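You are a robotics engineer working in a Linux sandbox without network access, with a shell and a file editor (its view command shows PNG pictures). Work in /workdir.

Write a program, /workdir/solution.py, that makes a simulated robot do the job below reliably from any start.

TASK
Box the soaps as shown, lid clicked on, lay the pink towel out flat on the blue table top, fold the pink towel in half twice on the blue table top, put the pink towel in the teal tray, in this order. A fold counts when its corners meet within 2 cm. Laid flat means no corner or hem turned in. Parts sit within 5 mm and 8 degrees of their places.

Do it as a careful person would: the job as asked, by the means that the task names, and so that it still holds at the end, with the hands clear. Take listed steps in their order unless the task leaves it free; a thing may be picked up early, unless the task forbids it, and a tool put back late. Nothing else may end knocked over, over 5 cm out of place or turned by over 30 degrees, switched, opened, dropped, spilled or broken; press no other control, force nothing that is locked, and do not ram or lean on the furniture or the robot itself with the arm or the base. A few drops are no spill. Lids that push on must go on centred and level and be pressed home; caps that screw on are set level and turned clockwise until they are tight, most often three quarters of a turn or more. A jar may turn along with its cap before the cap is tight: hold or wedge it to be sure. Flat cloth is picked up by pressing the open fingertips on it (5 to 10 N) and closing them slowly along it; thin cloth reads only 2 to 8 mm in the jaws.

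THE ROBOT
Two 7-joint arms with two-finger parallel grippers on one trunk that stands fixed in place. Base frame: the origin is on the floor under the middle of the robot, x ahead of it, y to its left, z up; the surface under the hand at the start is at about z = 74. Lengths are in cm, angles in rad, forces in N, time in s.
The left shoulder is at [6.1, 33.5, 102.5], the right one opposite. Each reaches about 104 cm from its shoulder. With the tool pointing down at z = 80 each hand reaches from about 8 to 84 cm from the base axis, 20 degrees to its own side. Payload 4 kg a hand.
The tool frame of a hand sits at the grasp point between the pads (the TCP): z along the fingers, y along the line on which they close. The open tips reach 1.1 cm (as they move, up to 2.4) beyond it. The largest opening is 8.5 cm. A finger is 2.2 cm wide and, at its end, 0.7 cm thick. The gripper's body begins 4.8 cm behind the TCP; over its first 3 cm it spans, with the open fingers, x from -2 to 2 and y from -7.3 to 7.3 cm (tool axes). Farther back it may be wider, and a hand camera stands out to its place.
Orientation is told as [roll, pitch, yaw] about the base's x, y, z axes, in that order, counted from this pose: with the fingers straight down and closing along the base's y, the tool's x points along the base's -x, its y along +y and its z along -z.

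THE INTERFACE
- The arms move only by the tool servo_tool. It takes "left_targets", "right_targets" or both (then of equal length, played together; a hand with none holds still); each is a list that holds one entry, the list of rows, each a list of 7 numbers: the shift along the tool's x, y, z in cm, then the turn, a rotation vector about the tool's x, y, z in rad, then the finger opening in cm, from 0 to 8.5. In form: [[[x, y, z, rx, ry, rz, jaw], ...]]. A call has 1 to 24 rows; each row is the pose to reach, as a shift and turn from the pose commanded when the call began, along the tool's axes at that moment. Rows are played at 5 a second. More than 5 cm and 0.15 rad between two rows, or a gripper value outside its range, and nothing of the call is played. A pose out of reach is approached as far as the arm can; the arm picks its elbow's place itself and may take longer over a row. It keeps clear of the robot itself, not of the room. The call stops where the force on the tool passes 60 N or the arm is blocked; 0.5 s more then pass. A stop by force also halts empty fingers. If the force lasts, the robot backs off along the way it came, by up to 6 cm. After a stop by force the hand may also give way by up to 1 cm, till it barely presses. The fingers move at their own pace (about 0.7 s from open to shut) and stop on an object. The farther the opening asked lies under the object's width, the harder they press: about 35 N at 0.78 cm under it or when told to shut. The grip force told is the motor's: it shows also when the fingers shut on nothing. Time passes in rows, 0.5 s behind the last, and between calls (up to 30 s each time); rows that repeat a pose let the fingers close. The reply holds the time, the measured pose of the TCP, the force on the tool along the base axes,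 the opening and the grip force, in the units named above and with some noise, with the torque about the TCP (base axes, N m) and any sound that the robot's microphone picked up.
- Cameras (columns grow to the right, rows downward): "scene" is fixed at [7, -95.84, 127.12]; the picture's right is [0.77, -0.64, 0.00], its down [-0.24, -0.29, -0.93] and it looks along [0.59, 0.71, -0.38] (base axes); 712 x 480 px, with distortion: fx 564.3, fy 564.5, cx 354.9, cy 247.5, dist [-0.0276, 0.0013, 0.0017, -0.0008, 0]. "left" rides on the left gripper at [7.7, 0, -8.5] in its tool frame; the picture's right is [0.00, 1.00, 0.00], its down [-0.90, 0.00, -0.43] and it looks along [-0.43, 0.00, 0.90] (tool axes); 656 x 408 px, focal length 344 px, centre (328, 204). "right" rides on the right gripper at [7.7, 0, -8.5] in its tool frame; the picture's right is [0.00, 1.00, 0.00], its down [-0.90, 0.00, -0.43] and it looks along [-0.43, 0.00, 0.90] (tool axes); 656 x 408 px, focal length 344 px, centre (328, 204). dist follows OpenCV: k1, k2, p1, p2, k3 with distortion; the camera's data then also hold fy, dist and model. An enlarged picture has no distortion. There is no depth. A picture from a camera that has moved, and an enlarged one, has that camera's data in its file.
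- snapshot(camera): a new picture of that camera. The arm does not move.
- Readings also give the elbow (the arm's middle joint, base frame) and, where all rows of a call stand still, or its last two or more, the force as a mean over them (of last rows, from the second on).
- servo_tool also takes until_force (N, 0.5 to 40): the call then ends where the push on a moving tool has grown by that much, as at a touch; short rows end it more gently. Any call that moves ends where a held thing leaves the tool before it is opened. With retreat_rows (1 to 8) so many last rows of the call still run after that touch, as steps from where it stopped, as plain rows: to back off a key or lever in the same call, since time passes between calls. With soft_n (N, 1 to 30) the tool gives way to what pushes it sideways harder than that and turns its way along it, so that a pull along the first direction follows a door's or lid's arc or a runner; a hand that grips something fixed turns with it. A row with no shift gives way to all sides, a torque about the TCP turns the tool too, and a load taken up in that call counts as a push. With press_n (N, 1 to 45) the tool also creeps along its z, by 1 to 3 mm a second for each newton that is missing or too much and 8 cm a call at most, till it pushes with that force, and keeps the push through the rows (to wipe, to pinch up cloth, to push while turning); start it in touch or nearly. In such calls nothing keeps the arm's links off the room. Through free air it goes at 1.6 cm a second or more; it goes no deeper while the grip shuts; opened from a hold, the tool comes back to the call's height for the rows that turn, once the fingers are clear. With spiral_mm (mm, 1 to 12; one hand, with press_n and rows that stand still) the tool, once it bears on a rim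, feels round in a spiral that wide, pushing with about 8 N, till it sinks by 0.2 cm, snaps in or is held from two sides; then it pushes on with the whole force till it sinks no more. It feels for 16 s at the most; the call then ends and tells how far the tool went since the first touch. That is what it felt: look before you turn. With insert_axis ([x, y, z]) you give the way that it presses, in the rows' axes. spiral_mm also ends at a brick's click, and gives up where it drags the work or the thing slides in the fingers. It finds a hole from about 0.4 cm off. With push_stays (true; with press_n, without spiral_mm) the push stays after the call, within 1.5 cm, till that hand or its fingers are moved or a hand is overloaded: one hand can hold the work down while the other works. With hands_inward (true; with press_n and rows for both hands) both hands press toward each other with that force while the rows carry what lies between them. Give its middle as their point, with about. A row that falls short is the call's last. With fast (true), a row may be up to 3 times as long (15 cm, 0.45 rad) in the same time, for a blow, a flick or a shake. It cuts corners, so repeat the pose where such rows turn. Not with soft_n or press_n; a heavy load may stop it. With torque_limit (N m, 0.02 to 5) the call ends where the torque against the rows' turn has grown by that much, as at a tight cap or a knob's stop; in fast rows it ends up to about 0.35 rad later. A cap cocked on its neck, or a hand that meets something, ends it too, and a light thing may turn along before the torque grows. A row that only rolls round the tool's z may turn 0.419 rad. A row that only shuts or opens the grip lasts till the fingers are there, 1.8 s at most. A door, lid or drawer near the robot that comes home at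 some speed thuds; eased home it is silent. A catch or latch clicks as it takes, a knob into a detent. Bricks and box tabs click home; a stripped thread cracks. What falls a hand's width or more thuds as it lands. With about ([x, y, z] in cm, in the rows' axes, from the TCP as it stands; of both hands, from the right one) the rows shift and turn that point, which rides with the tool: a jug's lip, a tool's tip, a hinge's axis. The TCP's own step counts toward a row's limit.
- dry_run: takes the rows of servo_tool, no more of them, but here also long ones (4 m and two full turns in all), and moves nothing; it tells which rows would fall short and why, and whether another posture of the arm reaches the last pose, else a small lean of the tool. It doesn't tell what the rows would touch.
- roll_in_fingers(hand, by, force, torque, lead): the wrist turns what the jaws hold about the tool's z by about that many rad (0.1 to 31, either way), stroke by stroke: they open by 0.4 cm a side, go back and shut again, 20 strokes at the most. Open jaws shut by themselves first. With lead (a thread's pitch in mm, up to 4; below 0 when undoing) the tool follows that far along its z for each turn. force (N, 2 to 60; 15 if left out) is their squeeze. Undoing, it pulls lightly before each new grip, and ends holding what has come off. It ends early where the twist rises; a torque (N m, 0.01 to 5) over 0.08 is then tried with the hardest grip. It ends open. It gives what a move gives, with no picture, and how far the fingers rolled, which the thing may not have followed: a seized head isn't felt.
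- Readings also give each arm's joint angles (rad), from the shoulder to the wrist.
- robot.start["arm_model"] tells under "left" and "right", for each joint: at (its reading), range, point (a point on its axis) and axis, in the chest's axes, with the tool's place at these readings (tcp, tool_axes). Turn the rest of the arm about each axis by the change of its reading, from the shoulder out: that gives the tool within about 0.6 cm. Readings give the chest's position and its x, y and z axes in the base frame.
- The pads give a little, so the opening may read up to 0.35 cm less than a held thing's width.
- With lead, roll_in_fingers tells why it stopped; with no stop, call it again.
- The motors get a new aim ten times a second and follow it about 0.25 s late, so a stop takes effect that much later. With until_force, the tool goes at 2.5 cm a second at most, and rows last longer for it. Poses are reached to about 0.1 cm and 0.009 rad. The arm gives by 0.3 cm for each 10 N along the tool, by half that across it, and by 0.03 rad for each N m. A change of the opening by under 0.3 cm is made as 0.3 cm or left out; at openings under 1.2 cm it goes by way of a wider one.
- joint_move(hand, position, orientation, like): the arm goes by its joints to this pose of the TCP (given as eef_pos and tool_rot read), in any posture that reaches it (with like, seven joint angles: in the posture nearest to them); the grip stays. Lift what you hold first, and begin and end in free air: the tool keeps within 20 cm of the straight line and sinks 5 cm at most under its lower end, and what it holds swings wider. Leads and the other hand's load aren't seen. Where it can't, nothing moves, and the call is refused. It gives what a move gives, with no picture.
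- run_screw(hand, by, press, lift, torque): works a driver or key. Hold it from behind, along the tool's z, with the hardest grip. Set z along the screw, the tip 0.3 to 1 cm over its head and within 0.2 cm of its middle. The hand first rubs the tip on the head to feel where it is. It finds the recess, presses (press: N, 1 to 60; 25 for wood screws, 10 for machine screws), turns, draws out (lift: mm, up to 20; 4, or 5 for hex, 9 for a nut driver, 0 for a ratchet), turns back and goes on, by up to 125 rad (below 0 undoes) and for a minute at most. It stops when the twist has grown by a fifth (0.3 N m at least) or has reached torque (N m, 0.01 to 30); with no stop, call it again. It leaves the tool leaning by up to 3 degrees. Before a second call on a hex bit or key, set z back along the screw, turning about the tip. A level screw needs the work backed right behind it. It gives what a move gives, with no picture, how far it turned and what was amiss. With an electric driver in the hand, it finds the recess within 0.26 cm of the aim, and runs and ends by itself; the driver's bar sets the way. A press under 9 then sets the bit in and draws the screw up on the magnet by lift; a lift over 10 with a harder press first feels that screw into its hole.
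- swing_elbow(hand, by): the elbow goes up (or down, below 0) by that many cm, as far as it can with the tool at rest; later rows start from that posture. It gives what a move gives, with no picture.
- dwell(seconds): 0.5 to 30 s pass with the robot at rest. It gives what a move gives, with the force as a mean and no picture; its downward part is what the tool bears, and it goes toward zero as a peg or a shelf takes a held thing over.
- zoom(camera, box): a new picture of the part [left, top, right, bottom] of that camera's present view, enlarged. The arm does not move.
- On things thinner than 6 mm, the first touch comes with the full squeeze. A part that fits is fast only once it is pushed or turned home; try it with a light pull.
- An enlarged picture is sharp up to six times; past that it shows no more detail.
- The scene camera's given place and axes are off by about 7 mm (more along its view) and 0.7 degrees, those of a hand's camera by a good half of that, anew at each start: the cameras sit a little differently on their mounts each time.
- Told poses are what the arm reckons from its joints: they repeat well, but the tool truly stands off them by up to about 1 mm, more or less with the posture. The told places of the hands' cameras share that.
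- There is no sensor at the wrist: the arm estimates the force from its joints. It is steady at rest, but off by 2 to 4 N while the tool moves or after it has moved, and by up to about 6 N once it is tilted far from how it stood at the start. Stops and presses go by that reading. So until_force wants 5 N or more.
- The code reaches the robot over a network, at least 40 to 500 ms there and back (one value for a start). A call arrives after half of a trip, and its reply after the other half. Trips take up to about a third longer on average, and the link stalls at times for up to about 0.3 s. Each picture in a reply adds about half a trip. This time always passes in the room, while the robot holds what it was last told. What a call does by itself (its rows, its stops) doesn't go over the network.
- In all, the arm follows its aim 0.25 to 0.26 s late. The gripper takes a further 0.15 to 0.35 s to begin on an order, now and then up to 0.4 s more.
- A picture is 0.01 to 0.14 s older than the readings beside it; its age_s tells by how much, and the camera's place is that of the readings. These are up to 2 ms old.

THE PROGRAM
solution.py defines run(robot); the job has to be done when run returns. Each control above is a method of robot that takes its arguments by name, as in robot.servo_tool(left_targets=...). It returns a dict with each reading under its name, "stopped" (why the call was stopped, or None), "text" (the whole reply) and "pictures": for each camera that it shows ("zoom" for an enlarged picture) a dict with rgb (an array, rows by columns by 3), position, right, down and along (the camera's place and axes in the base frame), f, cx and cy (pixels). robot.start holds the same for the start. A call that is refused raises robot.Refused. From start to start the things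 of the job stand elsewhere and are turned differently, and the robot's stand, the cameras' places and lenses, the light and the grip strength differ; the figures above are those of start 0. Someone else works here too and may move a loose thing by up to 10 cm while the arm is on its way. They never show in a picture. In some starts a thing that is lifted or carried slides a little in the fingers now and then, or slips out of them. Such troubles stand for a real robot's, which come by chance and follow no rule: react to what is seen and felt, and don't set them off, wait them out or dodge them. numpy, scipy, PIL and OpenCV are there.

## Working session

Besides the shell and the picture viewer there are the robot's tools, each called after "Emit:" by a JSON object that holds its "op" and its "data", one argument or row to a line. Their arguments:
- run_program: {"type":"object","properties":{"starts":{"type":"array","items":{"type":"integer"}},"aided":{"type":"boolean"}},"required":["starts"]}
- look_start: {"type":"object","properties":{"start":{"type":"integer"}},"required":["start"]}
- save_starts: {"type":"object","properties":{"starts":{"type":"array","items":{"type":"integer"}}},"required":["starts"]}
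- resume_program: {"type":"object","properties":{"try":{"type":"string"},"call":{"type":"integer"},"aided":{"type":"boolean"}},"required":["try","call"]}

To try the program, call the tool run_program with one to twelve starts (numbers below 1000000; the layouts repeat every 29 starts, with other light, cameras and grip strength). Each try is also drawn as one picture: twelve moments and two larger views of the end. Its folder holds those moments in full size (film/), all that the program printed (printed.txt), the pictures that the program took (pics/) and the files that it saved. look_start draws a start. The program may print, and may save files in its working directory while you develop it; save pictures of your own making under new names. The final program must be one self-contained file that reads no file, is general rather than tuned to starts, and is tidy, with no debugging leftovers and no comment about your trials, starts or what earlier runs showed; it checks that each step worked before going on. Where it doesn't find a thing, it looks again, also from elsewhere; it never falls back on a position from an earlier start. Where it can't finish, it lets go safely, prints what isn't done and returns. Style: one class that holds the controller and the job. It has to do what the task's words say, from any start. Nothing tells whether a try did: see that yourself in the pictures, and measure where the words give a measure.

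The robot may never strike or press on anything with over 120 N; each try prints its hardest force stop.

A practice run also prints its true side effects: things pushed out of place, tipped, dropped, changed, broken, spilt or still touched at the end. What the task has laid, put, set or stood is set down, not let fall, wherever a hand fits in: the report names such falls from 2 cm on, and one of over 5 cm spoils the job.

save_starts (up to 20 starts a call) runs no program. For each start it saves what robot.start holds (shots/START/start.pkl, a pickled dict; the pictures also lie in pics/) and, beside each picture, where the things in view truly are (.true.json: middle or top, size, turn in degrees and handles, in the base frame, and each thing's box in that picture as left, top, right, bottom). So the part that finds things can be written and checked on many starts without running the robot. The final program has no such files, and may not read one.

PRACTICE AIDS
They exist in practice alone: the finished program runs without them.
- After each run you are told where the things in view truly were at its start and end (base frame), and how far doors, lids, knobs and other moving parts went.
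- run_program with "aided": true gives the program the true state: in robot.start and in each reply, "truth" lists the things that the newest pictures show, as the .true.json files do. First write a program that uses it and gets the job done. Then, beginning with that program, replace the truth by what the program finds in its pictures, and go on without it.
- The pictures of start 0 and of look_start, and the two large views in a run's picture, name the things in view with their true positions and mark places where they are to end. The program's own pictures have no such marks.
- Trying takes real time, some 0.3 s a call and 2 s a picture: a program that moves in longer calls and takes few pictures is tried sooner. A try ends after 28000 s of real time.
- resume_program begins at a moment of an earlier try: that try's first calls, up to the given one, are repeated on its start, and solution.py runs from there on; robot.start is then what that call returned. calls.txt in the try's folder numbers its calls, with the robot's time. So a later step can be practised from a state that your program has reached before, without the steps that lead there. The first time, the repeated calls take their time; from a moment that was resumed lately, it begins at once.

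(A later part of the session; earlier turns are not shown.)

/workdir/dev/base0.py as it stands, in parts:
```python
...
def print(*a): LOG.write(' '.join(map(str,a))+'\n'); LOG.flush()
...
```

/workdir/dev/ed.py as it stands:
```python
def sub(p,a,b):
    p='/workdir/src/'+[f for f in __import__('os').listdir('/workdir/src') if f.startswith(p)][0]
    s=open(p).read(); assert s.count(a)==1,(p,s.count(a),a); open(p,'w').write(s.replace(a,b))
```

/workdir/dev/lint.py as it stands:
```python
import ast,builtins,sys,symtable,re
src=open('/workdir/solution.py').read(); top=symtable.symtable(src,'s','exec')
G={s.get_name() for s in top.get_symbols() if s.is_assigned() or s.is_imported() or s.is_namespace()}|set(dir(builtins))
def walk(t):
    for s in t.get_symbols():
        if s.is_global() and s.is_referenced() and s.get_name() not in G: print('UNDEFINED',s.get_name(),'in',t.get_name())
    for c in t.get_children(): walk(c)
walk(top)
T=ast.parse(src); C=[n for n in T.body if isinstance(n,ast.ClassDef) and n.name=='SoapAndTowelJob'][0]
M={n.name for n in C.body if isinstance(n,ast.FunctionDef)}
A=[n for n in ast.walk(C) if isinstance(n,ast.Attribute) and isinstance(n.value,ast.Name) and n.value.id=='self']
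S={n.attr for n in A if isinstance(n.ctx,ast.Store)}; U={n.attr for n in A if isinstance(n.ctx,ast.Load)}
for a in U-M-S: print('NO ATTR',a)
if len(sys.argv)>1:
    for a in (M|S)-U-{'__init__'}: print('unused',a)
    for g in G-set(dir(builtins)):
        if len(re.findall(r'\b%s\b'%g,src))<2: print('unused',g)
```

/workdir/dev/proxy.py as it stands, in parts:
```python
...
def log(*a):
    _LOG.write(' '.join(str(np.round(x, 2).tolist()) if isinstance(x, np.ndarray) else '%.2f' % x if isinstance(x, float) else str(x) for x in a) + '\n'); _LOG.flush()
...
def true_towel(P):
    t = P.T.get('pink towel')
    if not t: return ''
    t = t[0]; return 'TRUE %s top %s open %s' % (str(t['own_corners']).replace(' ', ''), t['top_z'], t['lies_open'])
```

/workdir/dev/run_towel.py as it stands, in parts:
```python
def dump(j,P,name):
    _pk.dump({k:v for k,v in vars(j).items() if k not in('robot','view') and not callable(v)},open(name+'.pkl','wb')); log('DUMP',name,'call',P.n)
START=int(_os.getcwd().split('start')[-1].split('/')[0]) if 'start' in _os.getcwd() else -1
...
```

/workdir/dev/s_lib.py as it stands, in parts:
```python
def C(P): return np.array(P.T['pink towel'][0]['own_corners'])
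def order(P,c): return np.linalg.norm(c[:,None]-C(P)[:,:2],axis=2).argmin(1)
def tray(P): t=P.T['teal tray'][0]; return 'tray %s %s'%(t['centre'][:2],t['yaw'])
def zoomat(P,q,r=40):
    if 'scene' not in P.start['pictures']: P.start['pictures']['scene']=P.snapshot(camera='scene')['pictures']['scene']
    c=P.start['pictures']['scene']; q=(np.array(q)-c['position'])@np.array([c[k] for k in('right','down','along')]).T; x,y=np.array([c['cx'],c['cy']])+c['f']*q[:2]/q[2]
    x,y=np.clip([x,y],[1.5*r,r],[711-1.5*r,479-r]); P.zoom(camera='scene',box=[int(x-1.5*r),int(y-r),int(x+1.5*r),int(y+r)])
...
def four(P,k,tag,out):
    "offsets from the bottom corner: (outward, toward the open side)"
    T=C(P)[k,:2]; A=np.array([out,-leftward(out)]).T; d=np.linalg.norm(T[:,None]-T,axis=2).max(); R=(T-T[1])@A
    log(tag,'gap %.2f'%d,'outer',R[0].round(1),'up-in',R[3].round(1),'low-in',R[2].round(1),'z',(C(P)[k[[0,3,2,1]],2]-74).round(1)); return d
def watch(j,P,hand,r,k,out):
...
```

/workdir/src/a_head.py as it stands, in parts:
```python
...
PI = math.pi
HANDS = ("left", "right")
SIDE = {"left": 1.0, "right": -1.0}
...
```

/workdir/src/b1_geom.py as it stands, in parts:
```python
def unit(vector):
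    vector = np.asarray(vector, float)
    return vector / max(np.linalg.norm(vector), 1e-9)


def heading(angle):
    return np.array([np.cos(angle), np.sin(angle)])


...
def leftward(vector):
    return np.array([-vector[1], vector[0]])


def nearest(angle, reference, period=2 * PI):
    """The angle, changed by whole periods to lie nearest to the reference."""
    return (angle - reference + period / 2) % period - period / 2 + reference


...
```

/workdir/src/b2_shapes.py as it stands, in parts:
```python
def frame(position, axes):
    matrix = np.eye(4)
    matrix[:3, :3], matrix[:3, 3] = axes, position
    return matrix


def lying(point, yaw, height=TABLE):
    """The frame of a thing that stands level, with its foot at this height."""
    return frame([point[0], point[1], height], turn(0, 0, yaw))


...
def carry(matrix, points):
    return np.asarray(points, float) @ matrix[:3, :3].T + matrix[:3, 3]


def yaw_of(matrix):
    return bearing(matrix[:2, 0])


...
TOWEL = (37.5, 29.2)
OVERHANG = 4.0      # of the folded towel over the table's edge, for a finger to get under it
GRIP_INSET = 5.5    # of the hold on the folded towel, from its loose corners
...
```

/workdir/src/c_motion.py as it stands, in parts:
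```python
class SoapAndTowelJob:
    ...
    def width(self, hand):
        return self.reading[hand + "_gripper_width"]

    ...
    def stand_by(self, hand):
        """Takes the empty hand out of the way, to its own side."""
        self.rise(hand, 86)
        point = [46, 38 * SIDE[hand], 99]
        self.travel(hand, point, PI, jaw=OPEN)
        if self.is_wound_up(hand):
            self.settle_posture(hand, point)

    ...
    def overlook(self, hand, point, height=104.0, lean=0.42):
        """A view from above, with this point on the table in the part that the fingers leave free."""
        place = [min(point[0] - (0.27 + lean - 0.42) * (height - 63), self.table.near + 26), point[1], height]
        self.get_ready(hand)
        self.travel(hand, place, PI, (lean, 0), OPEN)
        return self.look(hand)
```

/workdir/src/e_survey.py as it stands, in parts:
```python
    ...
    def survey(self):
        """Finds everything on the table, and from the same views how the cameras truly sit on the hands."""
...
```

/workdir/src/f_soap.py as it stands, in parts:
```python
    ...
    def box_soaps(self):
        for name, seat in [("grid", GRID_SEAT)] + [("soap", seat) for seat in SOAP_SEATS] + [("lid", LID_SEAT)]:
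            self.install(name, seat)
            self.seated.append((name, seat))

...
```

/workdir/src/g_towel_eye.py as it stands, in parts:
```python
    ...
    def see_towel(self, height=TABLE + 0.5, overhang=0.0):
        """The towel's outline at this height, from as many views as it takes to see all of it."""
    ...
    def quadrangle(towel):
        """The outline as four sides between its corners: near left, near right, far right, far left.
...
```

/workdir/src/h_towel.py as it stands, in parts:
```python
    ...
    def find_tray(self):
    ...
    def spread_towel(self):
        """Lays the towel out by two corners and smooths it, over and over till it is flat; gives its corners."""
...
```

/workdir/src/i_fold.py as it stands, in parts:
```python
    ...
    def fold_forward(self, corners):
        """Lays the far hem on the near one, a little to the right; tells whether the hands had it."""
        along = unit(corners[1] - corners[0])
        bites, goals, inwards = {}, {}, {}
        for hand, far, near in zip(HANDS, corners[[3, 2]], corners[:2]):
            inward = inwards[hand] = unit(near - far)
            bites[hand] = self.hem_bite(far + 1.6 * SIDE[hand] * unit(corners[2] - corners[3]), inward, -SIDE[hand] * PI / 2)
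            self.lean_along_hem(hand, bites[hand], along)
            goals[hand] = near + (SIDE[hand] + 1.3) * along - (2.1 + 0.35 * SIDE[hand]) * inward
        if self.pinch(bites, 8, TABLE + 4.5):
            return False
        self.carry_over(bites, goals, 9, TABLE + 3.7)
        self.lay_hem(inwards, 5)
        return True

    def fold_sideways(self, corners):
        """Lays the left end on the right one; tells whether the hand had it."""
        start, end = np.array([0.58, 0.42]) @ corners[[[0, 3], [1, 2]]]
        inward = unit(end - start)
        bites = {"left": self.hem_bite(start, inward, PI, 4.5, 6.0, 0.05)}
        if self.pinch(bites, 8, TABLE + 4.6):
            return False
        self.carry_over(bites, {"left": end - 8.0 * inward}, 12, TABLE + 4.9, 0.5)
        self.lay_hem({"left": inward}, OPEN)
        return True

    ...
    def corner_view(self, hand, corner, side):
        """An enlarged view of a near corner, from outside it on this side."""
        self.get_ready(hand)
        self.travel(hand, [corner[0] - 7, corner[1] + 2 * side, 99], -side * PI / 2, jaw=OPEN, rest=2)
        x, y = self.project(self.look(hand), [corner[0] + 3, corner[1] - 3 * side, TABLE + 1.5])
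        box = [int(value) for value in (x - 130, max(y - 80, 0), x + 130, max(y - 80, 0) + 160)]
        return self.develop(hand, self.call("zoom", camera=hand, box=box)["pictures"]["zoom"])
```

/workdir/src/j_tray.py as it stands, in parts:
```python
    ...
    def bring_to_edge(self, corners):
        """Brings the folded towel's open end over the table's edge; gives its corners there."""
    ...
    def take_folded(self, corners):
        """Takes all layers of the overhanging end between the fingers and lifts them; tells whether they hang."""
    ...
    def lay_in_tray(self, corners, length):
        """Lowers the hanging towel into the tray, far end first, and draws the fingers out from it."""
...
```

```bash
cd /workdir && cat mk.sh res.sh; echo ------; cat dev/run_towel.py; echo ------; cat dev/s_f.py; echo ------; cat dev/s_lib.py; echo ------; cat dev/s_g.py; echo ------; cat dev/off.py; cat dev/ed.py; cat dev/zm.py; ls dev; ls runs | tail -30
```

```text
#!/bin/bash
# mk.sh [dev files...]   (no args: final plain build)
cd /workdir
if [ -z "$1" ]; then cat src/*.py > solution.py; else cat src/*.py dev/proxy.py "$@" > solution.py; fi
python3 dev/lint.py && wc -l solution.py
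#!/bin/bash
for d in /workdir/runs/$1*; do echo "== ${d##*/} $(grep -c lay_out $d/log.txt) lays, $(grep -c 'slide ' $d/log.txt) slides, $(grep -c look_round $d/log.txt) looks"; grep -h "^HALF\|^QUARTER\|^QSIDES\|^QNUD\|^UNF\|^EDGE\|^WIDTH\|^FINAL\|Error\|^END\|${2:-zzzz}" $d/log.txt | sed 's/, /,/g' | cut -c1-${W:-160}; done
------
def dump(j,P,name):
    _pk.dump({k:v for k,v in vars(j).items() if k not in('robot','view') and not callable(v)},open(name+'.pkl','wb')); log('DUMP',name,'call',P.n)
START=int(_os.getcwd().split('start')[-1].split('/')[0]) if 'start' in _os.getcwd() else -1
RUN=int(_os.path.basename(_os.getcwd())[:3]) if _os.path.basename(_os.getcwd())[:3].isdigit() else -1
def rel(P):
    C=np.array(P.T['pink towel'][0]['own_corners']); d=np.linalg.norm(C[:,None,:2]-C[:,:2],axis=2); return 'maxgap %.2f rel %s'%(d.max(),str(np.round(C[:,:2]-C[C[:,2].argmin(),:2],1).tolist()).replace(' ',''))
def resume(j,P):
    import glob
    runs,name=open('/workdir/tmp/resume.txt').read().split()
    f=[g for r in runs.split(',') for g in glob.glob('/workdir/runs/%s_start%d/%s.pkl'%(r,START,name))][0]
    vars(j).update(_pk.load(open(f,'rb'))); P.R.update({k:v for k,v in j.reading.items() if k not in('pictures','truth','text','arm_model')}); log('resumed',f,_os.getcwd(),_time.strftime('%T')); return name
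def peek(j,P,tag):
    P.snapshot(camera='scene'); log('   peek',tag,true_towel(P))
def run(robot):
    import traceback
    t0=_time.time(); P=Proxy(robot)
    robot.start.setdefault('chest position',[0,0,102.48]); j=SoapAndTowelJob(P)
    def hands(): return ' '.join('%s %s w%.2f F%s'%(h[0],np.round(j.pose(h)[:4],1).tolist(),j.width(h),j.reading[h+'_force']) for h in HANDS).replace(', ',',')
    def after(n):
        if n=='make_room': return 'lane %.1f near %.1f far %.1f '%(j.lane,j.table.near,j.far_line())
        if n=='see_towel': return '\n      '+true_towel(P)
        if n in('pinch','lay_out','take_folded'): return hands()
    trace(j,P,'settle_posture install slide look_round park_box make_room draw_clear take_folded lay_in_tray fold_forward fold_sideways put_in_tray see_towel quadrangle pinch smooth_out lay_out spread_towel'.split(),after)
    try:
        stage=resume(j,P) if robot.start.get('t',1)>0 else None
        STAGES(j,P,stage)
    except Exception: log(traceback.format_exc()); print(traceback.format_exc()[-200:])
    log('END',_time.strftime('%T'),P.t,_time.time()-t0)
------
def C(P): return np.array(P.T['pink towel'][0]['own_corners'])
def order(P,c): return np.linalg.norm(c[:,None]-C(P)[:,:2],axis=2).argmin(1)
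def tray(P): t=P.T['teal tray'][0]; return 'tray %s %s'%(t['centre'][:2],t['yaw'])
def zoomat(P,q,r=40):
    c=P.start['pictures']['scene']; q=(np.array(q)-c['position'])@np.array([c[k] for k in('right','down','along')]).T; x,y=np.array([c['cx'],c['cy']])+c['f']*q[:2]/q[2]
    x,y=np.clip([x,y],[1.5*r,r],[711-1.5*r,479-r]); P.zoom(camera='scene',box=[int(x-1.5*r),int(y-r),int(x+1.5*r),int(y+r)])
def sweep_fold(j,corners):
    start, end = np.array([0.58, 0.42]) @ corners[[[0, 3], [1, 2]]]; inward = unit(end - start)
    bites = {"left": j.hem_bite(start, inward, PI, 4.5, 6.0, 0.05)}
    if j.pinch(bites, 8, TABLE + 4.6): return False
    j.carry_over(bites, {"left": end - 5.4 * inward}, 12, TABLE + 4.6, 0.5)
    j.go("left", dict(jaw=3.5,lean=UPRIGHT), rows=4); j.go("left", dict(by=[0, 0, 0.8]), dict(by=[*7 * inward, 0]), pace=1.5); j.release(bites); return True
def STAGES(j,P,stage):
    def four(tag,out):
        "offsets from the bottom corner: (outward, toward the open side)"
        T=C(P)[k,:2]; A=np.array([out,-leftward(out)]).T; d=np.linalg.norm(T[:,None]-T,axis=2).max(); R=(T-T[1])@A
        log(tag,'gap %.2f'%d,'outer',R[0].round(1),'up-in',R[3].round(1),'low-in',R[2].round(1),'z',(C(P)[k[[0,3,2]],2]-74).round(1)); return d
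    j.survey(); j.stand_by('right'); j.box_soaps(); dump(j,P,'boxed')
    for _ in range(3):
        c=j.spread_towel(); dump(j,P,'flat'); k=order(P,c); F=C(P)[k,:2]
        if j.fold_forward(c): break
    for h,q in zip(HANDS,c): j.corner_view(h,q,SIDE[h])
    j.stand_by('right')
    A=np.array([-unit(c[0]-c[3]),-unit(c[1]-c[0])]).T
    s=j.quadrangle(j.see_towel(75.1)); c=s.corners; dump(j,P,'half'); T=C(P)[k,:2]; log('HALF L',((T[3]-T[0])@A).round(1),'R',((T[2]-T[1])@A).round(1),'crept',((T-F)[:2]@A).round(1),'sides',s.sides.round(1))
    mode=('pin','sweep')[START%4==3]
    j.fold_sideways(c) if mode=='pin' else sweep_fold(j,c)
    s=j.quadrangle(j.see_towel(75.6)); c=s.corners; dump(j,P,'quarter'); four('QUARTER '+mode,-leftward(unit(c[2]-c[1]))); log('QSIDES',s.sides.round(1),s.stray,'crept',(C(P)[k[1],:2]-T[1]).round(1))
    j.corner_view('right',c[1],-1)
    if abs(s.sides-[20,15,20,15]).max()>3: return
    j.find_tray(); j.stand_by('right')
    c,l=j.bring_to_edge(c); dump(j,P,'edge'); four('EDGE',unit(c[0]-c[3]))
    if j.take_folded(c):
        log('WIDTH',j.width('right'),np.round(j.reading['right_joint angles'],1)); j.lay_in_tray(c,l)
    j.overlook('right',j.tray.frame[:2,3],104); log(true_towel(P),tray(P)); yaw=nearest(yaw_of(j.tray.frame)+PI/2,0,PI); print(four('FINAL',-heading(yaw)))
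    j.corner_view('right',carry(lying(j.tray.frame[:2,3],yaw,0),[-9,6.7,0])[:2],1); zoomat(P,j.tray.frame[:3,3],70)
------
def C(P): return np.array(P.T['pink towel'][0]['own_corners'])
def order(P,c): return np.linalg.norm(c[:,None]-C(P)[:,:2],axis=2).argmin(1)
def tray(P): t=P.T['teal tray'][0]; return 'tray %s %s'%(t['centre'][:2],t['yaw'])
def zoomat(P,q,r=40):
    if 'scene' not in P.start['pictures']: P.start['pictures']['scene']=P.snapshot(camera='scene')['pictures']['scene']
    c=P.start['pictures']['scene']; q=(np.array(q)-c['position'])@np.array([c[k] for k in('right','down','along')]).T; x,y=np.array([c['cx'],c['cy']])+c['f']*q[:2]/q[2]
    x,y=np.clip([x,y],[1.5*r,r],[711-1.5*r,479-r]); P.zoom(camera='scene',box=[int(x-1.5*r),int(y-r),int(x+1.5*r),int(y+r)])
def sweep_fold(j,corners):
    start, end = np.array([0.58, 0.42]) @ corners[[[0, 3], [1, 2]]]; inward = unit(end - start)
    bites = {"left": j.hem_bite(start, inward, PI, 4.5, 6.0, 0.05)}
    if j.pinch(bites, 8, TABLE + 4.6): return False
    j.carry_over(bites, {"left": end - 5.4 * inward}, 12, TABLE + 4.6, 0.5)
    j.go("left", dict(jaw=3.5,lean=UPRIGHT), rows=4); j.go("left", dict(by=[0, 0, 0.8]), dict(by=[*7 * inward, 0]), pace=1.5); j.release(bites); return True

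def four(P,k,tag,out):
    "offsets from the bottom corner: (outward, toward the open side)"
    T=C(P)[k,:2]; A=np.array([out,-leftward(out)]).T; d=np.linalg.norm(T[:,None]-T,axis=2).max(); R=(T-T[1])@A
    log(tag,'gap %.2f'%d,'outer',R[0].round(1),'up-in',R[3].round(1),'low-in',R[2].round(1),'z',(C(P)[k[[0,3,2,1]],2]-74).round(1)); return d
def watch(j,P,hand,r,k,out):
    "zoom on the hand after each of its moves"
    f=j.move
    def g(ways,**o):
        a=f(ways,**o)
        if hand in ways and j.position(hand)[2]<95:
            zoomat(P,j.position(hand)+[3,0,-3],r); four(P,k,'  #%d %s w%.2f F%s'%(P.n,j.position(hand).round(1).tolist(),j.width(hand),j.reading[hand+'_force']),out)
        return a
    j.move=g; return lambda: setattr(j,'move',f)
def true_order(P):
    "B_left, B_right, T_right, T_left of a half-folded towel"
    c=C(P); i=np.argsort(-c[:,1]); l,r=i[:2],i[2:]; return np.array([l[c[l,1].argmax()],r[c[r,1].argmax()],r[c[r,1].argmin()],l[c[l,1].argmin()]])
------
def STAGES(j,P,stage):
    c=j.quadrangle(j.see_towel(75.1)).corners; k=true_order(P)
    j.fold_sideways(c)
    s=j.quadrangle(j.see_towel(75.6)); c=s.corners; dump(j,P,'quarter'); four(P,k,'QUARTER',-leftward(unit(c[2]-c[1])))
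    j.find_tray(); j.stand_by('right')
    c,l=j.bring_to_edge(c); dump(j,P,'edge'); four(P,k,'EDGE',unit(c[0]-c[3]))
    off=watch(j,P,'right',48,k,np.array([-1.,0]))
    if j.take_folded(c): j.lay_in_tray(c,l)
    off(); j.overlook('right',j.tray.frame[:2,3],104); yaw=nearest(yaw_of(j.tray.frame)+PI/2,0,PI); print(four(P,k,'FINAL',-heading(yaw)))
------
import sys,glob,time,pickle,types,os,json; sys.path.insert(0,'/workdir/dev')
import os as _o; _o.path.exists("/workdir/tmp/m.png") and _o.remove("/workdir/tmp/m.png")
from util import load
_F=[f for f in sorted(glob.glob('/workdir/src/*.py'))]
exec(''.join(open(f).read() for f in _F))
def job():
    return SoapAndTowelJob(types.SimpleNamespace(start={'chest position':[0,0,102.48]}))
def runpics(D):
    S=pickle.load(open(D+'/shots.pkl','rb')); F=sorted(glob.glob(D+'/pics/*.png')); out=[]
    k=0
    for s in S:
        for c in sorted(s['cams']):
            f=F[k]; k+=1
            assert c in f,(c,f)
            out.append(Record(f=f,cam=c,truth=s['truth'],reading=s['reading'],n=s['n']))
    return out
COL={'pink':(180,100,255),'blue':(160,80,30),'teal':(200,200,0),'green':(0,200,0),'yellow':(0,220,255),'white':(255,255,255)}
def labels(v):
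    im=np.zeros(v.rgb.shape,np.uint8)
    for c,m in v.masks.items(): im[m]=COL[c]
    im[v.hidden]=im[v.hidden]//2+np.array([0,0,80],np.uint8); return im
def bgr(v): return np.clip(v.rgb[...,::-1]*100,0,255).astype(np.uint8).copy()
def mont(ims,cols,scale=1,out='/workdir/tmp/m.png'):
    h=max(i.shape[0] for i in ims); w=max(i.shape[1] for i in ims)
    ims=[cv2.copyMakeBorder(i,0,h-i.shape[0],0,w-i.shape[1],0) for i in ims]
    while len(ims)%cols: ims.append(ims[0]*0)
    m=np.vstack([np.hstack(ims[i:i+cols]) for i in range(0,len(ims),cols)])
    cv2.imwrite(out,cv2.resize(m,None,fx=scale,fy=scale,interpolation=cv2.INTER_AREA))
def dev(j,p):
    if p.cam=='zoom': p.cam=min(HANDS,key=lambda h:np.linalg.norm(load(p.f)['position']-np.array(p.reading[h+'_eef_pos'])))
    j.reading.update(p.reading); pic=load(p.f)
    if p.cam+'_eef_pos' not in p.reading:
        A=np.array([pic[k] for k in('right','down','along')]).T@np.array([[0,1,0],[-.904,0,-.427],[-.427,0,.904]])
        j.reading.update({p.cam+'_eef_pos':pic['position']-A@[7.7,0,-8.5],p.cam+'_tool_rot':Rotation.from_matrix(A@POINTING_DOWN).as_euler('xyz'),p.cam+'_gripper_width':8.5})
    return j.develop(p.cam,pic)
NAME={'soap dish':'dish','soap dish lid':'lid','drain grid':'grid','green soap':'soap','teal tray':'tray'}
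def truths(P):
    T={}
    for p in P:
        for t in p.truth or []:
            if t['name'] in NAME: T[(NAME[t['name']],tuple(t['centre']))]=t
    return [Record(kind=k,frame=lying(c,math.radians(t['yaw'])),true=np.array([c[0],c[1],math.radians(t['yaw'])])) for (k,c),t in T.items()]
def err(t): return np.round([*(t.frame[:2,3]-t.true[:2]),math.degrees(nearest(yaw_of(t.frame)-t.true[2],0,PI))],2).tolist()
def draw(j,v,things,im=None,s=1):
    im=bgr(v) if im is None else im
    im=cv2.resize(im,None,fx=s,fy=s,interpolation=cv2.INTER_CUBIC)
    for t in things:
        for pc in KINDS[t.kind].pieces:
            h=cv2.convexHull(((j.project(v,carry(t.frame,pc))+.5)*s-.5).astype(np.float32))
            cv2.polylines(im,[np.clip(h*16,-1e5,1e5).astype(np.int32)],True,(0,0,255),1,cv2.LINE_AA,4)
    c,_=cv2.findContours(cv2.resize(v.hidden,None,fx=s,fy=s),0,1); cv2.drawContours(im,c,-1,(0,255,0),1)
    return im
def restore(D,name='boxed'):
    P=runpics(D); j=job(); vars(j).update(pickle.load(open(D+'/'+name+'.pkl','rb'))); return j,P
def topview(j,v,c,z,R=22,s=10):
    x,y=np.meshgrid(np.arange(R,-R,-1/s),np.arange(R,-R,-1/s),indexing='ij')
    im=np.clip(j.sample(v.rgb,j.project(v,np.stack([x+c[0],y+c[1],x*0+z],-1)))[...,::-1]*110,0,255).astype(np.uint8).copy()
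    return im,lambda q:(int(round((R-(q[1]-c[1]))*s)),int(round((R-(q[0]-c[0]))*s)))
def show_towel(j,v,tw,C=None,z=75,R=22,s=10):
    im,px=topview(j,v,tw.area.mean(0),z,R,s)
    for q in tw.outline[::3]: cv2.circle(im,px(q),1,(255,255,0),-1)
    for k in tw.stripes: cv2.circle(im,px(tw.outline[k]),5,(255,0,0),2)
    for k in j.likeliest_hem(tw,[]): cv2.arrowedLine(im,px(tw.outline[k]),px(tw.outline[k]+3*tw.inward[k]),(0,0,255),2); cv2.putText(im,'%.1f'%tw.bend[k],px(tw.outline[k]+5*tw.inward[k]),0,0.4,(0,0,0))
    for i,q in enumerate(C if C is not None else []): cv2.circle(im,px(q),3,(0,255,0),-1); cv2.putText(im,'%d'%i,px(q),0,0.45,(0,255,255))
    return im
def sub(p,a,b):
    p='/workdir/src/'+[f for f in __import__('os').listdir('/workdir/src') if f.startswith(p)][0]
    s=open(p).read(); assert s.count(a)==1,(p,s.count(a),a); open(p,'w').write(s.replace(a,b))
exec(open('/workdir/dev/off.py').read())
# zm.py rundir first last : the zooms of a run
w=int(os.environ.get('W',300)); F=sorted(f for D in glob.glob('/workdir/runs/%s'%sys.argv[1]) for f in glob.glob(D+'/pics/*zoom*.png'))[int(sys.argv[2]):int(sys.argv[3]) or None]
ims=[cv2.resize(cv2.imread(f),(w,w*2//3),interpolation=cv2.INTER_AREA) for f in F]
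for f,im in zip(F,ims): cv2.putText(im,os.path.basename(f)[:3],(3,14),0,0.45,(255,255,255))
mont(ims,int(os.environ.get('C',4)),1)
base0.py
cal.py
colstat.py
cv.py
ed.py
fin.py
fn0.py
ik.py
lint.py
off.py
pk.py
proxy.py
qc.py
run_mount.py
run_soap.py
run_towel.py
s_a.py
s_b.py
s_c.py
s_d.py
s_e.py
s_f.py
s_fold.py
s_g.py
s_lib.py
s_p.py
s_slide.py
s_spread.py
tv.py
util.py
zm.py
033_start8
033_start9
034_start0
034_start29
034_start58
034_start87
035_start0
035_start29
035_start58
036_start0
036_start12
036_start13
036_start9
037_start12
038_start12
039_start10
039_start14
039_start15
039_start3
040_start1
040_start2
040_start3
040_start4
041_start1
041_start3
041_start4
041_start5
042_start5
043_start5
044_start5
```

```bash
cd /workdir && cat dev/cv.py dev/proxy.py | cut -c1-260; W=400 C=4 python3 dev/zm.py '041*' 0 0; ls runs/041*/pics/*zoom*.png | wc -l; grep -h "^HALF\|^QUARTER\|^EDGE\|^FINAL" runs/041*/log.txt | cut -c1-170
```

```text
exec(open('/workdir/dev/off.py').read())
# cv.py runs... : close views (hand below z 95, leaning) as top views round the towel's near right corner
ims=[]; R=float(os.environ.get('R',9)); s=int(os.environ.get('S',16)); a,b=[int(x) for x in os.environ.get('K','0,99').split(',')]
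for D in [d for r in sys.argv[1:] for d in sorted(glob.glob('/workdir/runs/%s*'%r))]:
    if not os.path.exists(D+'/boxed.pkl'): continue
    j,P=restore(D); j.leaflet=None; own=[]
    for p in P:
        t=[t for t in p.truth or [] if t['name']=='pink towel']
        if p.cam=='scene' or not p.n or not t or abs(p.reading[p.cam+'_eef_pos'][2]-92)>1 or p.reading[p.cam+'_gripper_width']<8: continue
        v=dev(j,p); C=np.array(t[0]['own_corners']); c=C[np.linalg.norm(C[:,:2]-p.reading[p.cam+'_eef_pos'][:2],axis=1).argmin(),:2]+[4,0]; z=t[0]['top_z']-.6 if t[0]['top_z']<77 else 76
        u=np.arange(-R,R,1/s); X,Y=np.meshgrid(c[0]-u,c[1]-u,indexing='ij')
        im=np.clip(j.sample(v.rgb,j.project(v,np.stack([X,Y,X*0+z],-1)))[...,::-1]*100,0,255).astype(np.uint8).copy()
        for q in C:
            w=j.unproject(v,j.project(v,q),z); cv2.circle(im,(int((c[1]-w[1]+R)*s),int((c[0]-w[0]+R)*s)),2,(0,255,0) if q[2]>75.3 else (255,0,0),-1)
        cv2.putText(im,'%s #%d'%(D[-11:],p.n),(5,15),0,0.45,(255,255,255)); own.append(im)
    ims+=own[a:b]
mont(ims,int(os.environ.get('C',5)),1)


# ---- dev proxy
import os as _os, pickle as _pk, time as _time
_LOG = open('log.txt', 'w')
def log(*a):
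    _LOG.write(' '.join(str(np.round(x, 2).tolist()) if isinstance(x, np.ndarray) else '%.2f' % x if isinstance(x, float) else str(x) for x in a) + '\n'); _LOG.flush()
class Proxy:
    def __init__(s, robot):
        s.r = robot; s.start = robot.start; s.Refused = robot.Refused; s.T = {}; s.shots = []; s.n = 0; s.R = {}; s.t = 0; s.see(robot.start)
    def see(s, r):
        seen = {}; s.R.update({k: v for k, v in r.items() if k not in ('pictures', 'truth', 'text', 'arm_model')})
        for t in r.get('truth', []): seen.setdefault(t['name'], []).append(t)
        s.T.update(seen); s.t = r.get('t', s.t)
        if r.get('pictures'):
            s.shots.append(dict(n=s.n, truth=r.get('truth'), cams=list(r['pictures']), reading=dict(s.R)))
            _pk.dump(s.shots, open('shots.pkl', 'wb'))
        x = {k[:44]: str(v)[:150] for k, v in r.items() if not any(w in k for w in ('eef_pos', 'tool_rot', '_force', '_torque', 'width', 'joint angles', 'elbow', 'chest', 'truth', 'pictures', 'text', 'mean force', 'arm_model', 'so far', 'allow a turn', 'taken'
        if x: log('   ! #%d' % s.n, x['stopped'][11:70] if 'stopped' in x else x)
        return r
    def __getattr__(s, name):
        def f(**kw):
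            s.n += 1
            return s.see(getattr(s.r, name)(**kw))
        return f
def _fmt(a):
    if isinstance(a, Record) and hasattr(a, 'frame'):
        f = a.frame; return '%s(%.2f,%.2f,%.2f y%.1f t%.0f m%.2f v%.2f)' % (a.kind, *f[:3, 3], math.degrees(yaw_of(f)), math.degrees(math.acos(min(1, f[2, 2]))), getattr(a, 'match', 0), getattr(a, 'visible', 0))
    if isinstance(a, Record) and hasattr(a, 'outline'): return 'towel'
    if isinstance(a, Record): return 'view' if hasattr(a, 'masks') else '{' + ' '.join('%s=%s' % (k, _fmt(v)) for k, v in vars(a).items()) + '}'
    if isinstance(a, np.ndarray): return '' if a.shape == (4, 4) else str(np.round(a, 1).tolist()) if a.size < 13 else 'arr'
    if isinstance(a, (list, tuple)): return '[' + ','.join(_fmt(x) for x in a[:6]) + ']'
    if isinstance(a, dict): return '{' + ' '.join('%s:%s' % (k, _fmt(v)) for k, v in a.items()) + '}'
    return '%.2f' % a if isinstance(a, float) else '' if callable(a) else str(a)
def trace(j, P, names, after=None):
    depth = [0]
    def wrap(n):
        f = getattr(j, n)
        def g(*a, **k):
            depth[0] += 1
            try: r = f(*a, **k)
            finally: depth[0] -= 1
            log('%s#%d %.0fs %s %s -> %s' % (' ' * depth[0], P.n, P.t, n, '' if n in ('lead','lay_out','pinch') else ' '.join(map(_fmt, a)), _fmt(r)), after(n) or '' if after else '')
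            return r
        setattr(j, n, g)
    for n in names:
        if hasattr(j, n): wrap(n)
def true_parts(P):
    return ' '.join('%s(%s,%s,%s y%.0f t%s)' % (n.split()[-1], *t['centre'][:2], t['foot_top_z'][0], t['yaw'], t['tilt']) for n in ('soap dish', 'drain grid', 'green soap', 'soap dish lid') for t in P.T.get(n, []))
def true_towel(P):
    t = P.T.get('pink towel')
    if not t: return ''
    t = t[0]; return 'TRUE %s top %s open %s' % (str(t['own_corners']).replace(' ', ''), t['top_z'], t['lies_open'])
20
HALF L [-0.1, -1.5] R [0.1, -1.4] crept [[0.6, -0.2], [-0.7, 0.3]] sides [39.0, 14.8, 38.0, 14.9]
QUARTER pin gap 4.41 outer [3.3, -0.3] up-in [4.3, -1.1] low-in [1.2, -0.2] z [2.1, 0.3, 0.7]
EDGE gap 4.05 outer [3.3, -0.1] up-in [3.9, -1.1] low-in [1.2, -0.2] z [1.8, -0.6, 0.7]
FINAL gap 5.77 outer [1.8, -3.8] up-in [2.5, -5.2] low-in [-0.2, -4.5] z [2.1, 0.7, 1.3]
HALF L [0.1, -1.0] R [0.3, -1.2] crept [[0.2, -0.4], [-0.4, 0.4]] sides [37.8, 14.6, 38.1, 14.7]
QUARTER sweep gap 2.40 outer [0.6, -0.3] up-in [2.3, -0.5] low-in [1.0, -0.1] z [2.5, 1.2, 0.7]
EDGE gap 2.21 outer [0.6, 0.0] up-in [2.1, -0.6] low-in [0.8, -0.2] z [2.3, 0.2, -0.1]
FINAL gap 4.70 outer [2.7, 0.4] up-in [4.7, -0.6] low-in [1.7, -0.1] z [2.1, 0.7, 0.7]
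HALF L [0.7, -0.9] R [0.2, -1.0] crept [[-0.4, -0.2], [0.0, 0.0]] sides [38.3, 14.6, 38.3, 15.4]
QUARTER pin gap 2.75 outer [2.0, -0.3] up-in [2.5, -1.1] low-in [0.8, -0.2] z [2.5, 1.1, 0.8]
EDGE gap 2.82 outer [1.8, -0.2] up-in [2.6, -1.0] low-in [0.8, -0.2] z [2.1, 0.6, 0.5]
FINAL gap 2.06 outer [0.8, 1.0] up-in [1.2, 0.0] low-in [-0.7, 0.9] z [2.5, 0.9, 1.2]
HALF L [-0.3, -1.3] R [0.0, -1.6] crept [[0.1, 0.4], [-0.3, 0.7]] sides [39.1, 14.3, 38.1, 15.1]
QUARTER pin gap 4.74 outer [3.6, -0.6] up-in [4.7, -0.5] low-in [1.4, 0.0] z [1.5, 0.3, 0.7]
EDGE gap 4.04 outer [3.5, -0.4] up-in [4.0, -0.6] low-in [1.3, 0.0] z [1.6, -0.9, 0.7]
FINAL gap 3.31 outer [0.2, 0.3] up-in [1.6, -0.1] low-in [-1.7, 0.4] z [2.3, 0.7, 1.2]
```

View /workdir/tmp/m.png

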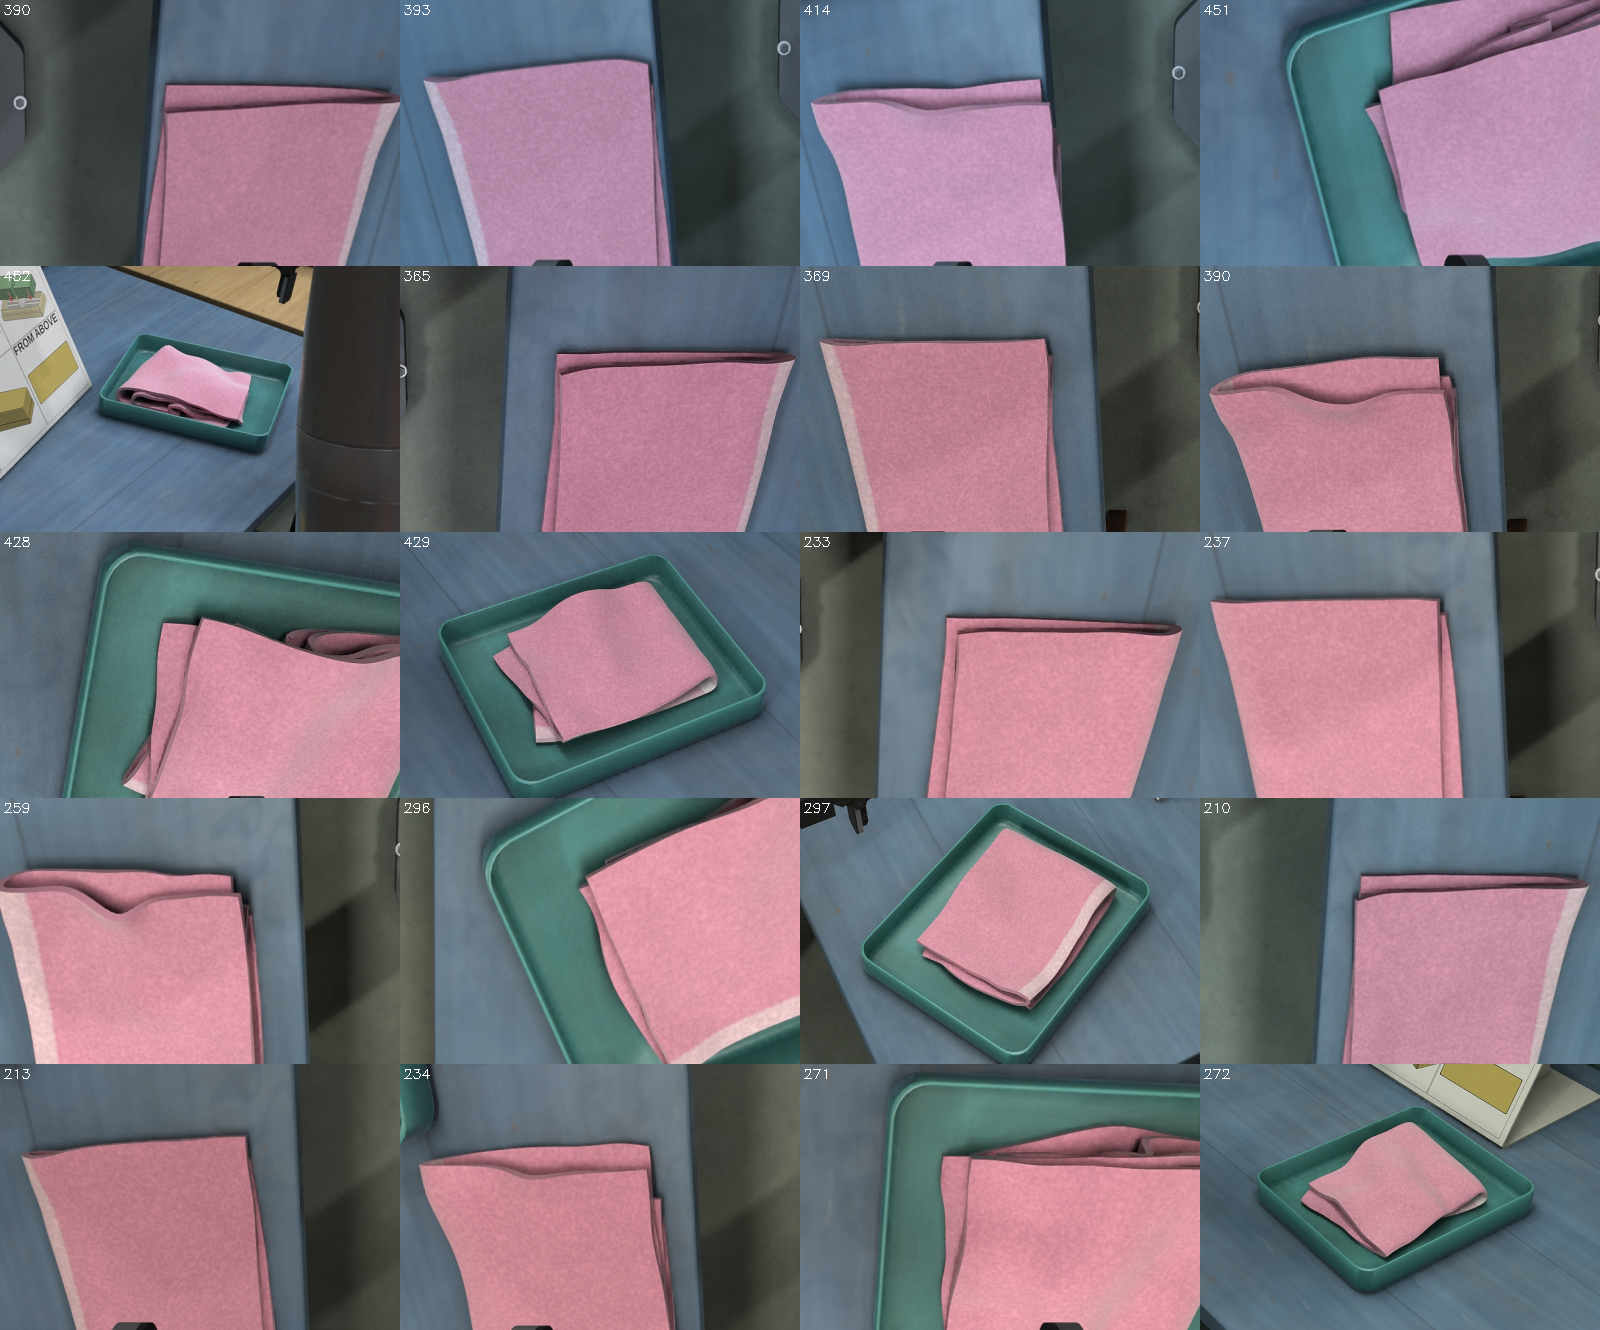

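```bash
cd /workdir && cat > tmp/e.py <<'E'
exec(open('/workdir/dev/ed.py').read())
sub('i_','''            goals[hand] = near + (SIDE[hand] + 1.3) * along - (2.1 + 0.35 * SIDE[hand]) * inward''','''            goals[hand] = near + (1.6 * SIDE[hand] + SHEAR[hand]) * along - (2.0 + 0.25 * SIDE[hand]) * inward''')
sub('i_','''{"left": end - 8.0 * inward}''','''{"left": end - SHORT * inward - 0.4 * leftward(inward)}''')
sub('b2','''OVERHANG = 4.0 ''','''SHEAR = {"left": 1.4, "right": 0.6}
SHORT = 7.4
OVERHANG = 4.0 ''')
E
python3 tmp/e.py; cat > dev/s_f.py <<'E'
def STAGES(j,P,stage):
    sl=[0.8,0.4,1.2,0.0][[3,10,15,9].index(START)] if START in(3,10,15,9) else 0.8
    SHEAR.update(left=1+sl/2,right=1-sl/2)
    j.survey(); j.stand_by('right'); j.box_soaps(); dump(j,P,'boxed')
    for _ in range(3):
        c=j.spread_towel(); dump(j,P,'flat'); k=order(P,c); F=C(P)[k,:2]
        if j.fold_forward(c): break
    for h,q in zip(HANDS,c): j.corner_view(h,q,SIDE[h])
    j.stand_by('right')
    A=np.array([-unit(c[0]-c[3]),-unit(c[1]-c[0])]).T
    s=j.quadrangle(j.see_towel(75.1)); c=s.corners; dump(j,P,'half'); T=C(P)[k,:2]; log('HALF',sl,'L',((T[3]-T[0])@A).round(1),'R',((T[2]-T[1])@A).round(1),'crept',((T-F)[:2]@A).round(1),'sides',s.sides.round(1))
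    j.fold_sideways(c)
    s=j.quadrangle(j.see_towel(75.6)); c=s.corners; dump(j,P,'quarter'); four(P,k,'QUARTER',-leftward(unit(c[2]-c[1]))); log('QSIDES',s.sides.round(1),s.stray,'crept',(C(P)[k[1],:2]-T[1]).round(1))
    j.corner_view('right',c[1],-1)
    if abs(s.sides-[20,15,20,15]).max()>3: return
    j.find_tray(); j.stand_by('right')
    c,l=j.bring_to_edge(c); dump(j,P,'edge'); four(P,k,'EDGE',unit(c[0]-c[3]))
    off=watch(j,P,'right',48,k,np.array([-1.,0]))
    if j.take_folded(c):
        log('WIDTH',j.width('right'),np.round(j.reading['right_joint angles'],1)); j.lay_in_tray(c,l)
    off(); j.overlook('right',j.tray.frame[:2,3],104); log(true_towel(P),tray(P)); yaw=nearest(yaw_of(j.tray.frame)+PI/2,0,PI); print(four(P,k,'FINAL',-heading(yaw)))
    j.corner_view('right',carry(lying(j.tray.frame[:2,3],yaw,0),[-9,6.7,0])[:2],1); zoomat(P,j.tray.frame[:3,3],70)
E
./mk.sh dev/run_towel.py dev/s_lib.py dev/s_f.py
```

```text
1657 solution.py
```

Emit:
{"op": "run_program", "data": {
  "starts": [3,10,15,9],
  "aided": true
}}

```text
start 3: the program ran to its end; ended at 490 s after 240 calls; force stops 0; side effects: none; picture: runs/045_start3/film.png
truly, at the start (base frame, cm): soap dish middle [58.4, 34.0, 75.1], turned -172.0 degrees; drain grid middle [43.0, 15.1, 75.4], turned -10.0 degrees; green soap middle [39.2, 32.8, 75.2], turned 73.0 degrees; green soap middle [57.3, 7.3, 75.2], turned 68.0 degrees; soap dish lid middle [62.9, 20.8, 75.4], turned -5.0 degrees; pink towel middle [50.4, -8.6, 76.0], its own corners [[60.0, -7.3, 74.4], [51.7, -18.3, 74.3], [49.3, -22.9, 76.1], [50.3, 3.7, 74.5]], 29% lying open; blue table top top [69.2, -8.0, 74.0], turned -90.0 degrees; towel tray top [58.1, -39.5, 74.4], turned -99.0 degrees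; teal tray middle [58.1, -39.5, 75.7], turned -99.0 degrees
truly, at the end (base frame, cm): soap dish middle [58.5, 34.3, 75.1], turned -172.0 degrees; soap dish lid middle [58.5, 34.3, 76.6], turned 8.0 degrees; pink towel middle [57.6, -37.7, 76.1], its own corners [[51.4, -30.5, 77.3], [49.4, -30.2, 75.9], [50.1, -31.7, 74.7], [51.8, -30.1, 77.9]], 25% lying open; blue table top top [69.2, -8.0, 74.0], turned -90.0 degrees; towel tray top [58.1, -39.5, 74.4], turned -99.0 degrees; teal tray middle [58.1, -39.5, 75.7], turned -99.0 degrees
2.4020824298928614

start 10: the program ran to its end; ended at 470 s after 236 calls; force stops 0; side effects: none; picture: runs/045_start10/film.png
truly, at the start (base frame, cm): soap dish middle [49.9, 9.6, 75.1], turned 175.0 degrees; drain grid middle [43.2, 29.6, 75.4], turned 52.0 degrees; green soap middle [38.1, 41.1, 75.2], turned -5.0 degrees; green soap middle [34.0, 12.2, 75.2], turned -77.0 degrees; soap dish lid middle [68.5, 29.1, 75.4], turned -77.0 degrees; pink towel middle [54.6, -10.9, 76.0], its own corners [[64.3, -8.4, 74.3], [58.9, -20.2, 74.3], [60.9, -23.4, 75.3], [47.5, 0.6, 75.6]], 31% lying open; blue table top top [64.2, -8.0, 74.0], turned -90.0 degrees; towel tray top [50.7, -44.8, 74.4], turned -93.0 degrees; leaflet middle [80.3, -9.8, 87.3], turned -90.0 degrees; teal tray middle [50.7, -44.8, 75.7], turned -93.0 degrees
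truly, at the end (base frame, cm): soap dish middle [46.3, 35.8, 75.1], turned 180.0 degrees; soap dish lid middle [46.3, 35.8, 76.6], turned 0.0 degrees; pink towel middle [50.3, -43.9, 75.7], its own corners [[42.5, -37.5, 76.6], [40.9, -38.1, 74.7], [41.1, -37.6, 75.3], [41.2, -38.0, 75.9]], 26% lying open; blue table top top [64.2, -8.0, 74.0], turned -90.0 degrees; towel tray top [50.7, -44.8, 74.4], turned -93.0 degrees; teal tray middle [50.7, -44.8, 75.7], turned -93.0 degrees
1.708800749063508

start 15: the program ran to its end; ended at 644 s after 304 calls; force stops 0; side effects: none; picture: runs/045_start15/film.png
truly, at the start (base frame, cm): soap dish middle [57.9, 23.0, 75.1], turned 24.0 degrees; drain grid middle [51.9, 37.1, 75.4], turned 162.0 degrees; green soap middle [43.8, 51.2, 75.2], turned -14.0 degrees; green soap middle [44.0, 18.6, 75.2], turned -168.0 degrees; soap dish lid middle [77.2, 27.8, 75.4], turned 21.0 degrees; pink towel middle [50.8, -2.3, 76.1], its own corners [[60.6, -3.9, 74.3], [50.2, -12.1, 74.3], [48.0, -16.4, 75.5], [53.6, 7.9, 75.7]], 30% lying open; blue table top top [64.2, 2.0, 74.0], turned -90.0 degrees; towel tray top [47.6, -31.7, 74.4], turned -102.0 degrees; leaflet middle [76.7, -6.0, 87.3], turned -87.0 degrees; teal tray middle [47.6, -31.7, 75.7], turned -102.0 degrees
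truly, at the end (base frame, cm): soap dish middle [46.1, 36.5, 75.1], turned 0.0 degrees; soap dish lid middle [46.1, 36.5, 76.6], turned 0.0 degrees; pink towel middle [48.0, -31.9, 75.7], its own corners [[40.7, -24.4, 75.9], [39.8, -23.7, 75.5], [39.9, -24.0, 74.7], [41.4, -23.4, 76.2]], 26% lying open; blue table top top [64.2, 2.0, 74.0], turned -90.0 degrees; towel tray top [47.6, -31.7, 74.4], turned -102.0 degrees; teal tray middle [47.6, -31.7, 75.7], turned -102.0 degrees
1.6278820596099721

start 9: the program ran to its end; ended at 475 s after 246 calls; force stops 0; side effects: none; picture: runs/045_start9/film.png
truly, at the start (base frame, cm): soap dish middle [39.7, 35.8, 75.1], turned 21.0 degrees; drain grid middle [44.3, 48.7, 75.4], turned 164.0 degrees; green soap middle [52.1, 15.9, 75.2], turned -117.0 degrees; green soap middle [37.4, 24.8, 75.2], turned -71.0 degrees; soap dish lid middle [58.7, 29.7, 75.4], turned 82.0 degrees; pink towel middle [44.4, -2.0, 76.0], its own corners [[54.1, -3.6, 74.3], [43.9, -11.8, 74.3], [41.9, -16.2, 74.5], [46.7, 8.7, 75.7]], 30% lying open; blue table top top [64.2, 2.0, 74.0], turned -90.0 degrees; towel tray top [53.7, -32.5, 74.4], turned -73.0 degrees
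truly, at the end (base frame, cm): soap dish middle [39.7, 35.8, 75.1], turned 21.0 degrees; soap dish lid middle [39.7, 35.8, 76.6], turned 21.0 degrees; pink towel middle [53.6, -32.6, 75.8], its own corners [[43.0, -30.0, 75.8], [42.6, -31.0, 75.8], [43.5, -30.6, 74.7], [44.0, -28.9, 76.3]], 25% lying open; blue table top top [64.2, 2.0, 74.0], turned -90.0 degrees; towel tray top [53.7, -32.5, 74.4], turned -73.0 degrees; teal tray middle [53.7, -32.5, 75.7], turned -73.0 degrees
2.523885892824793
```

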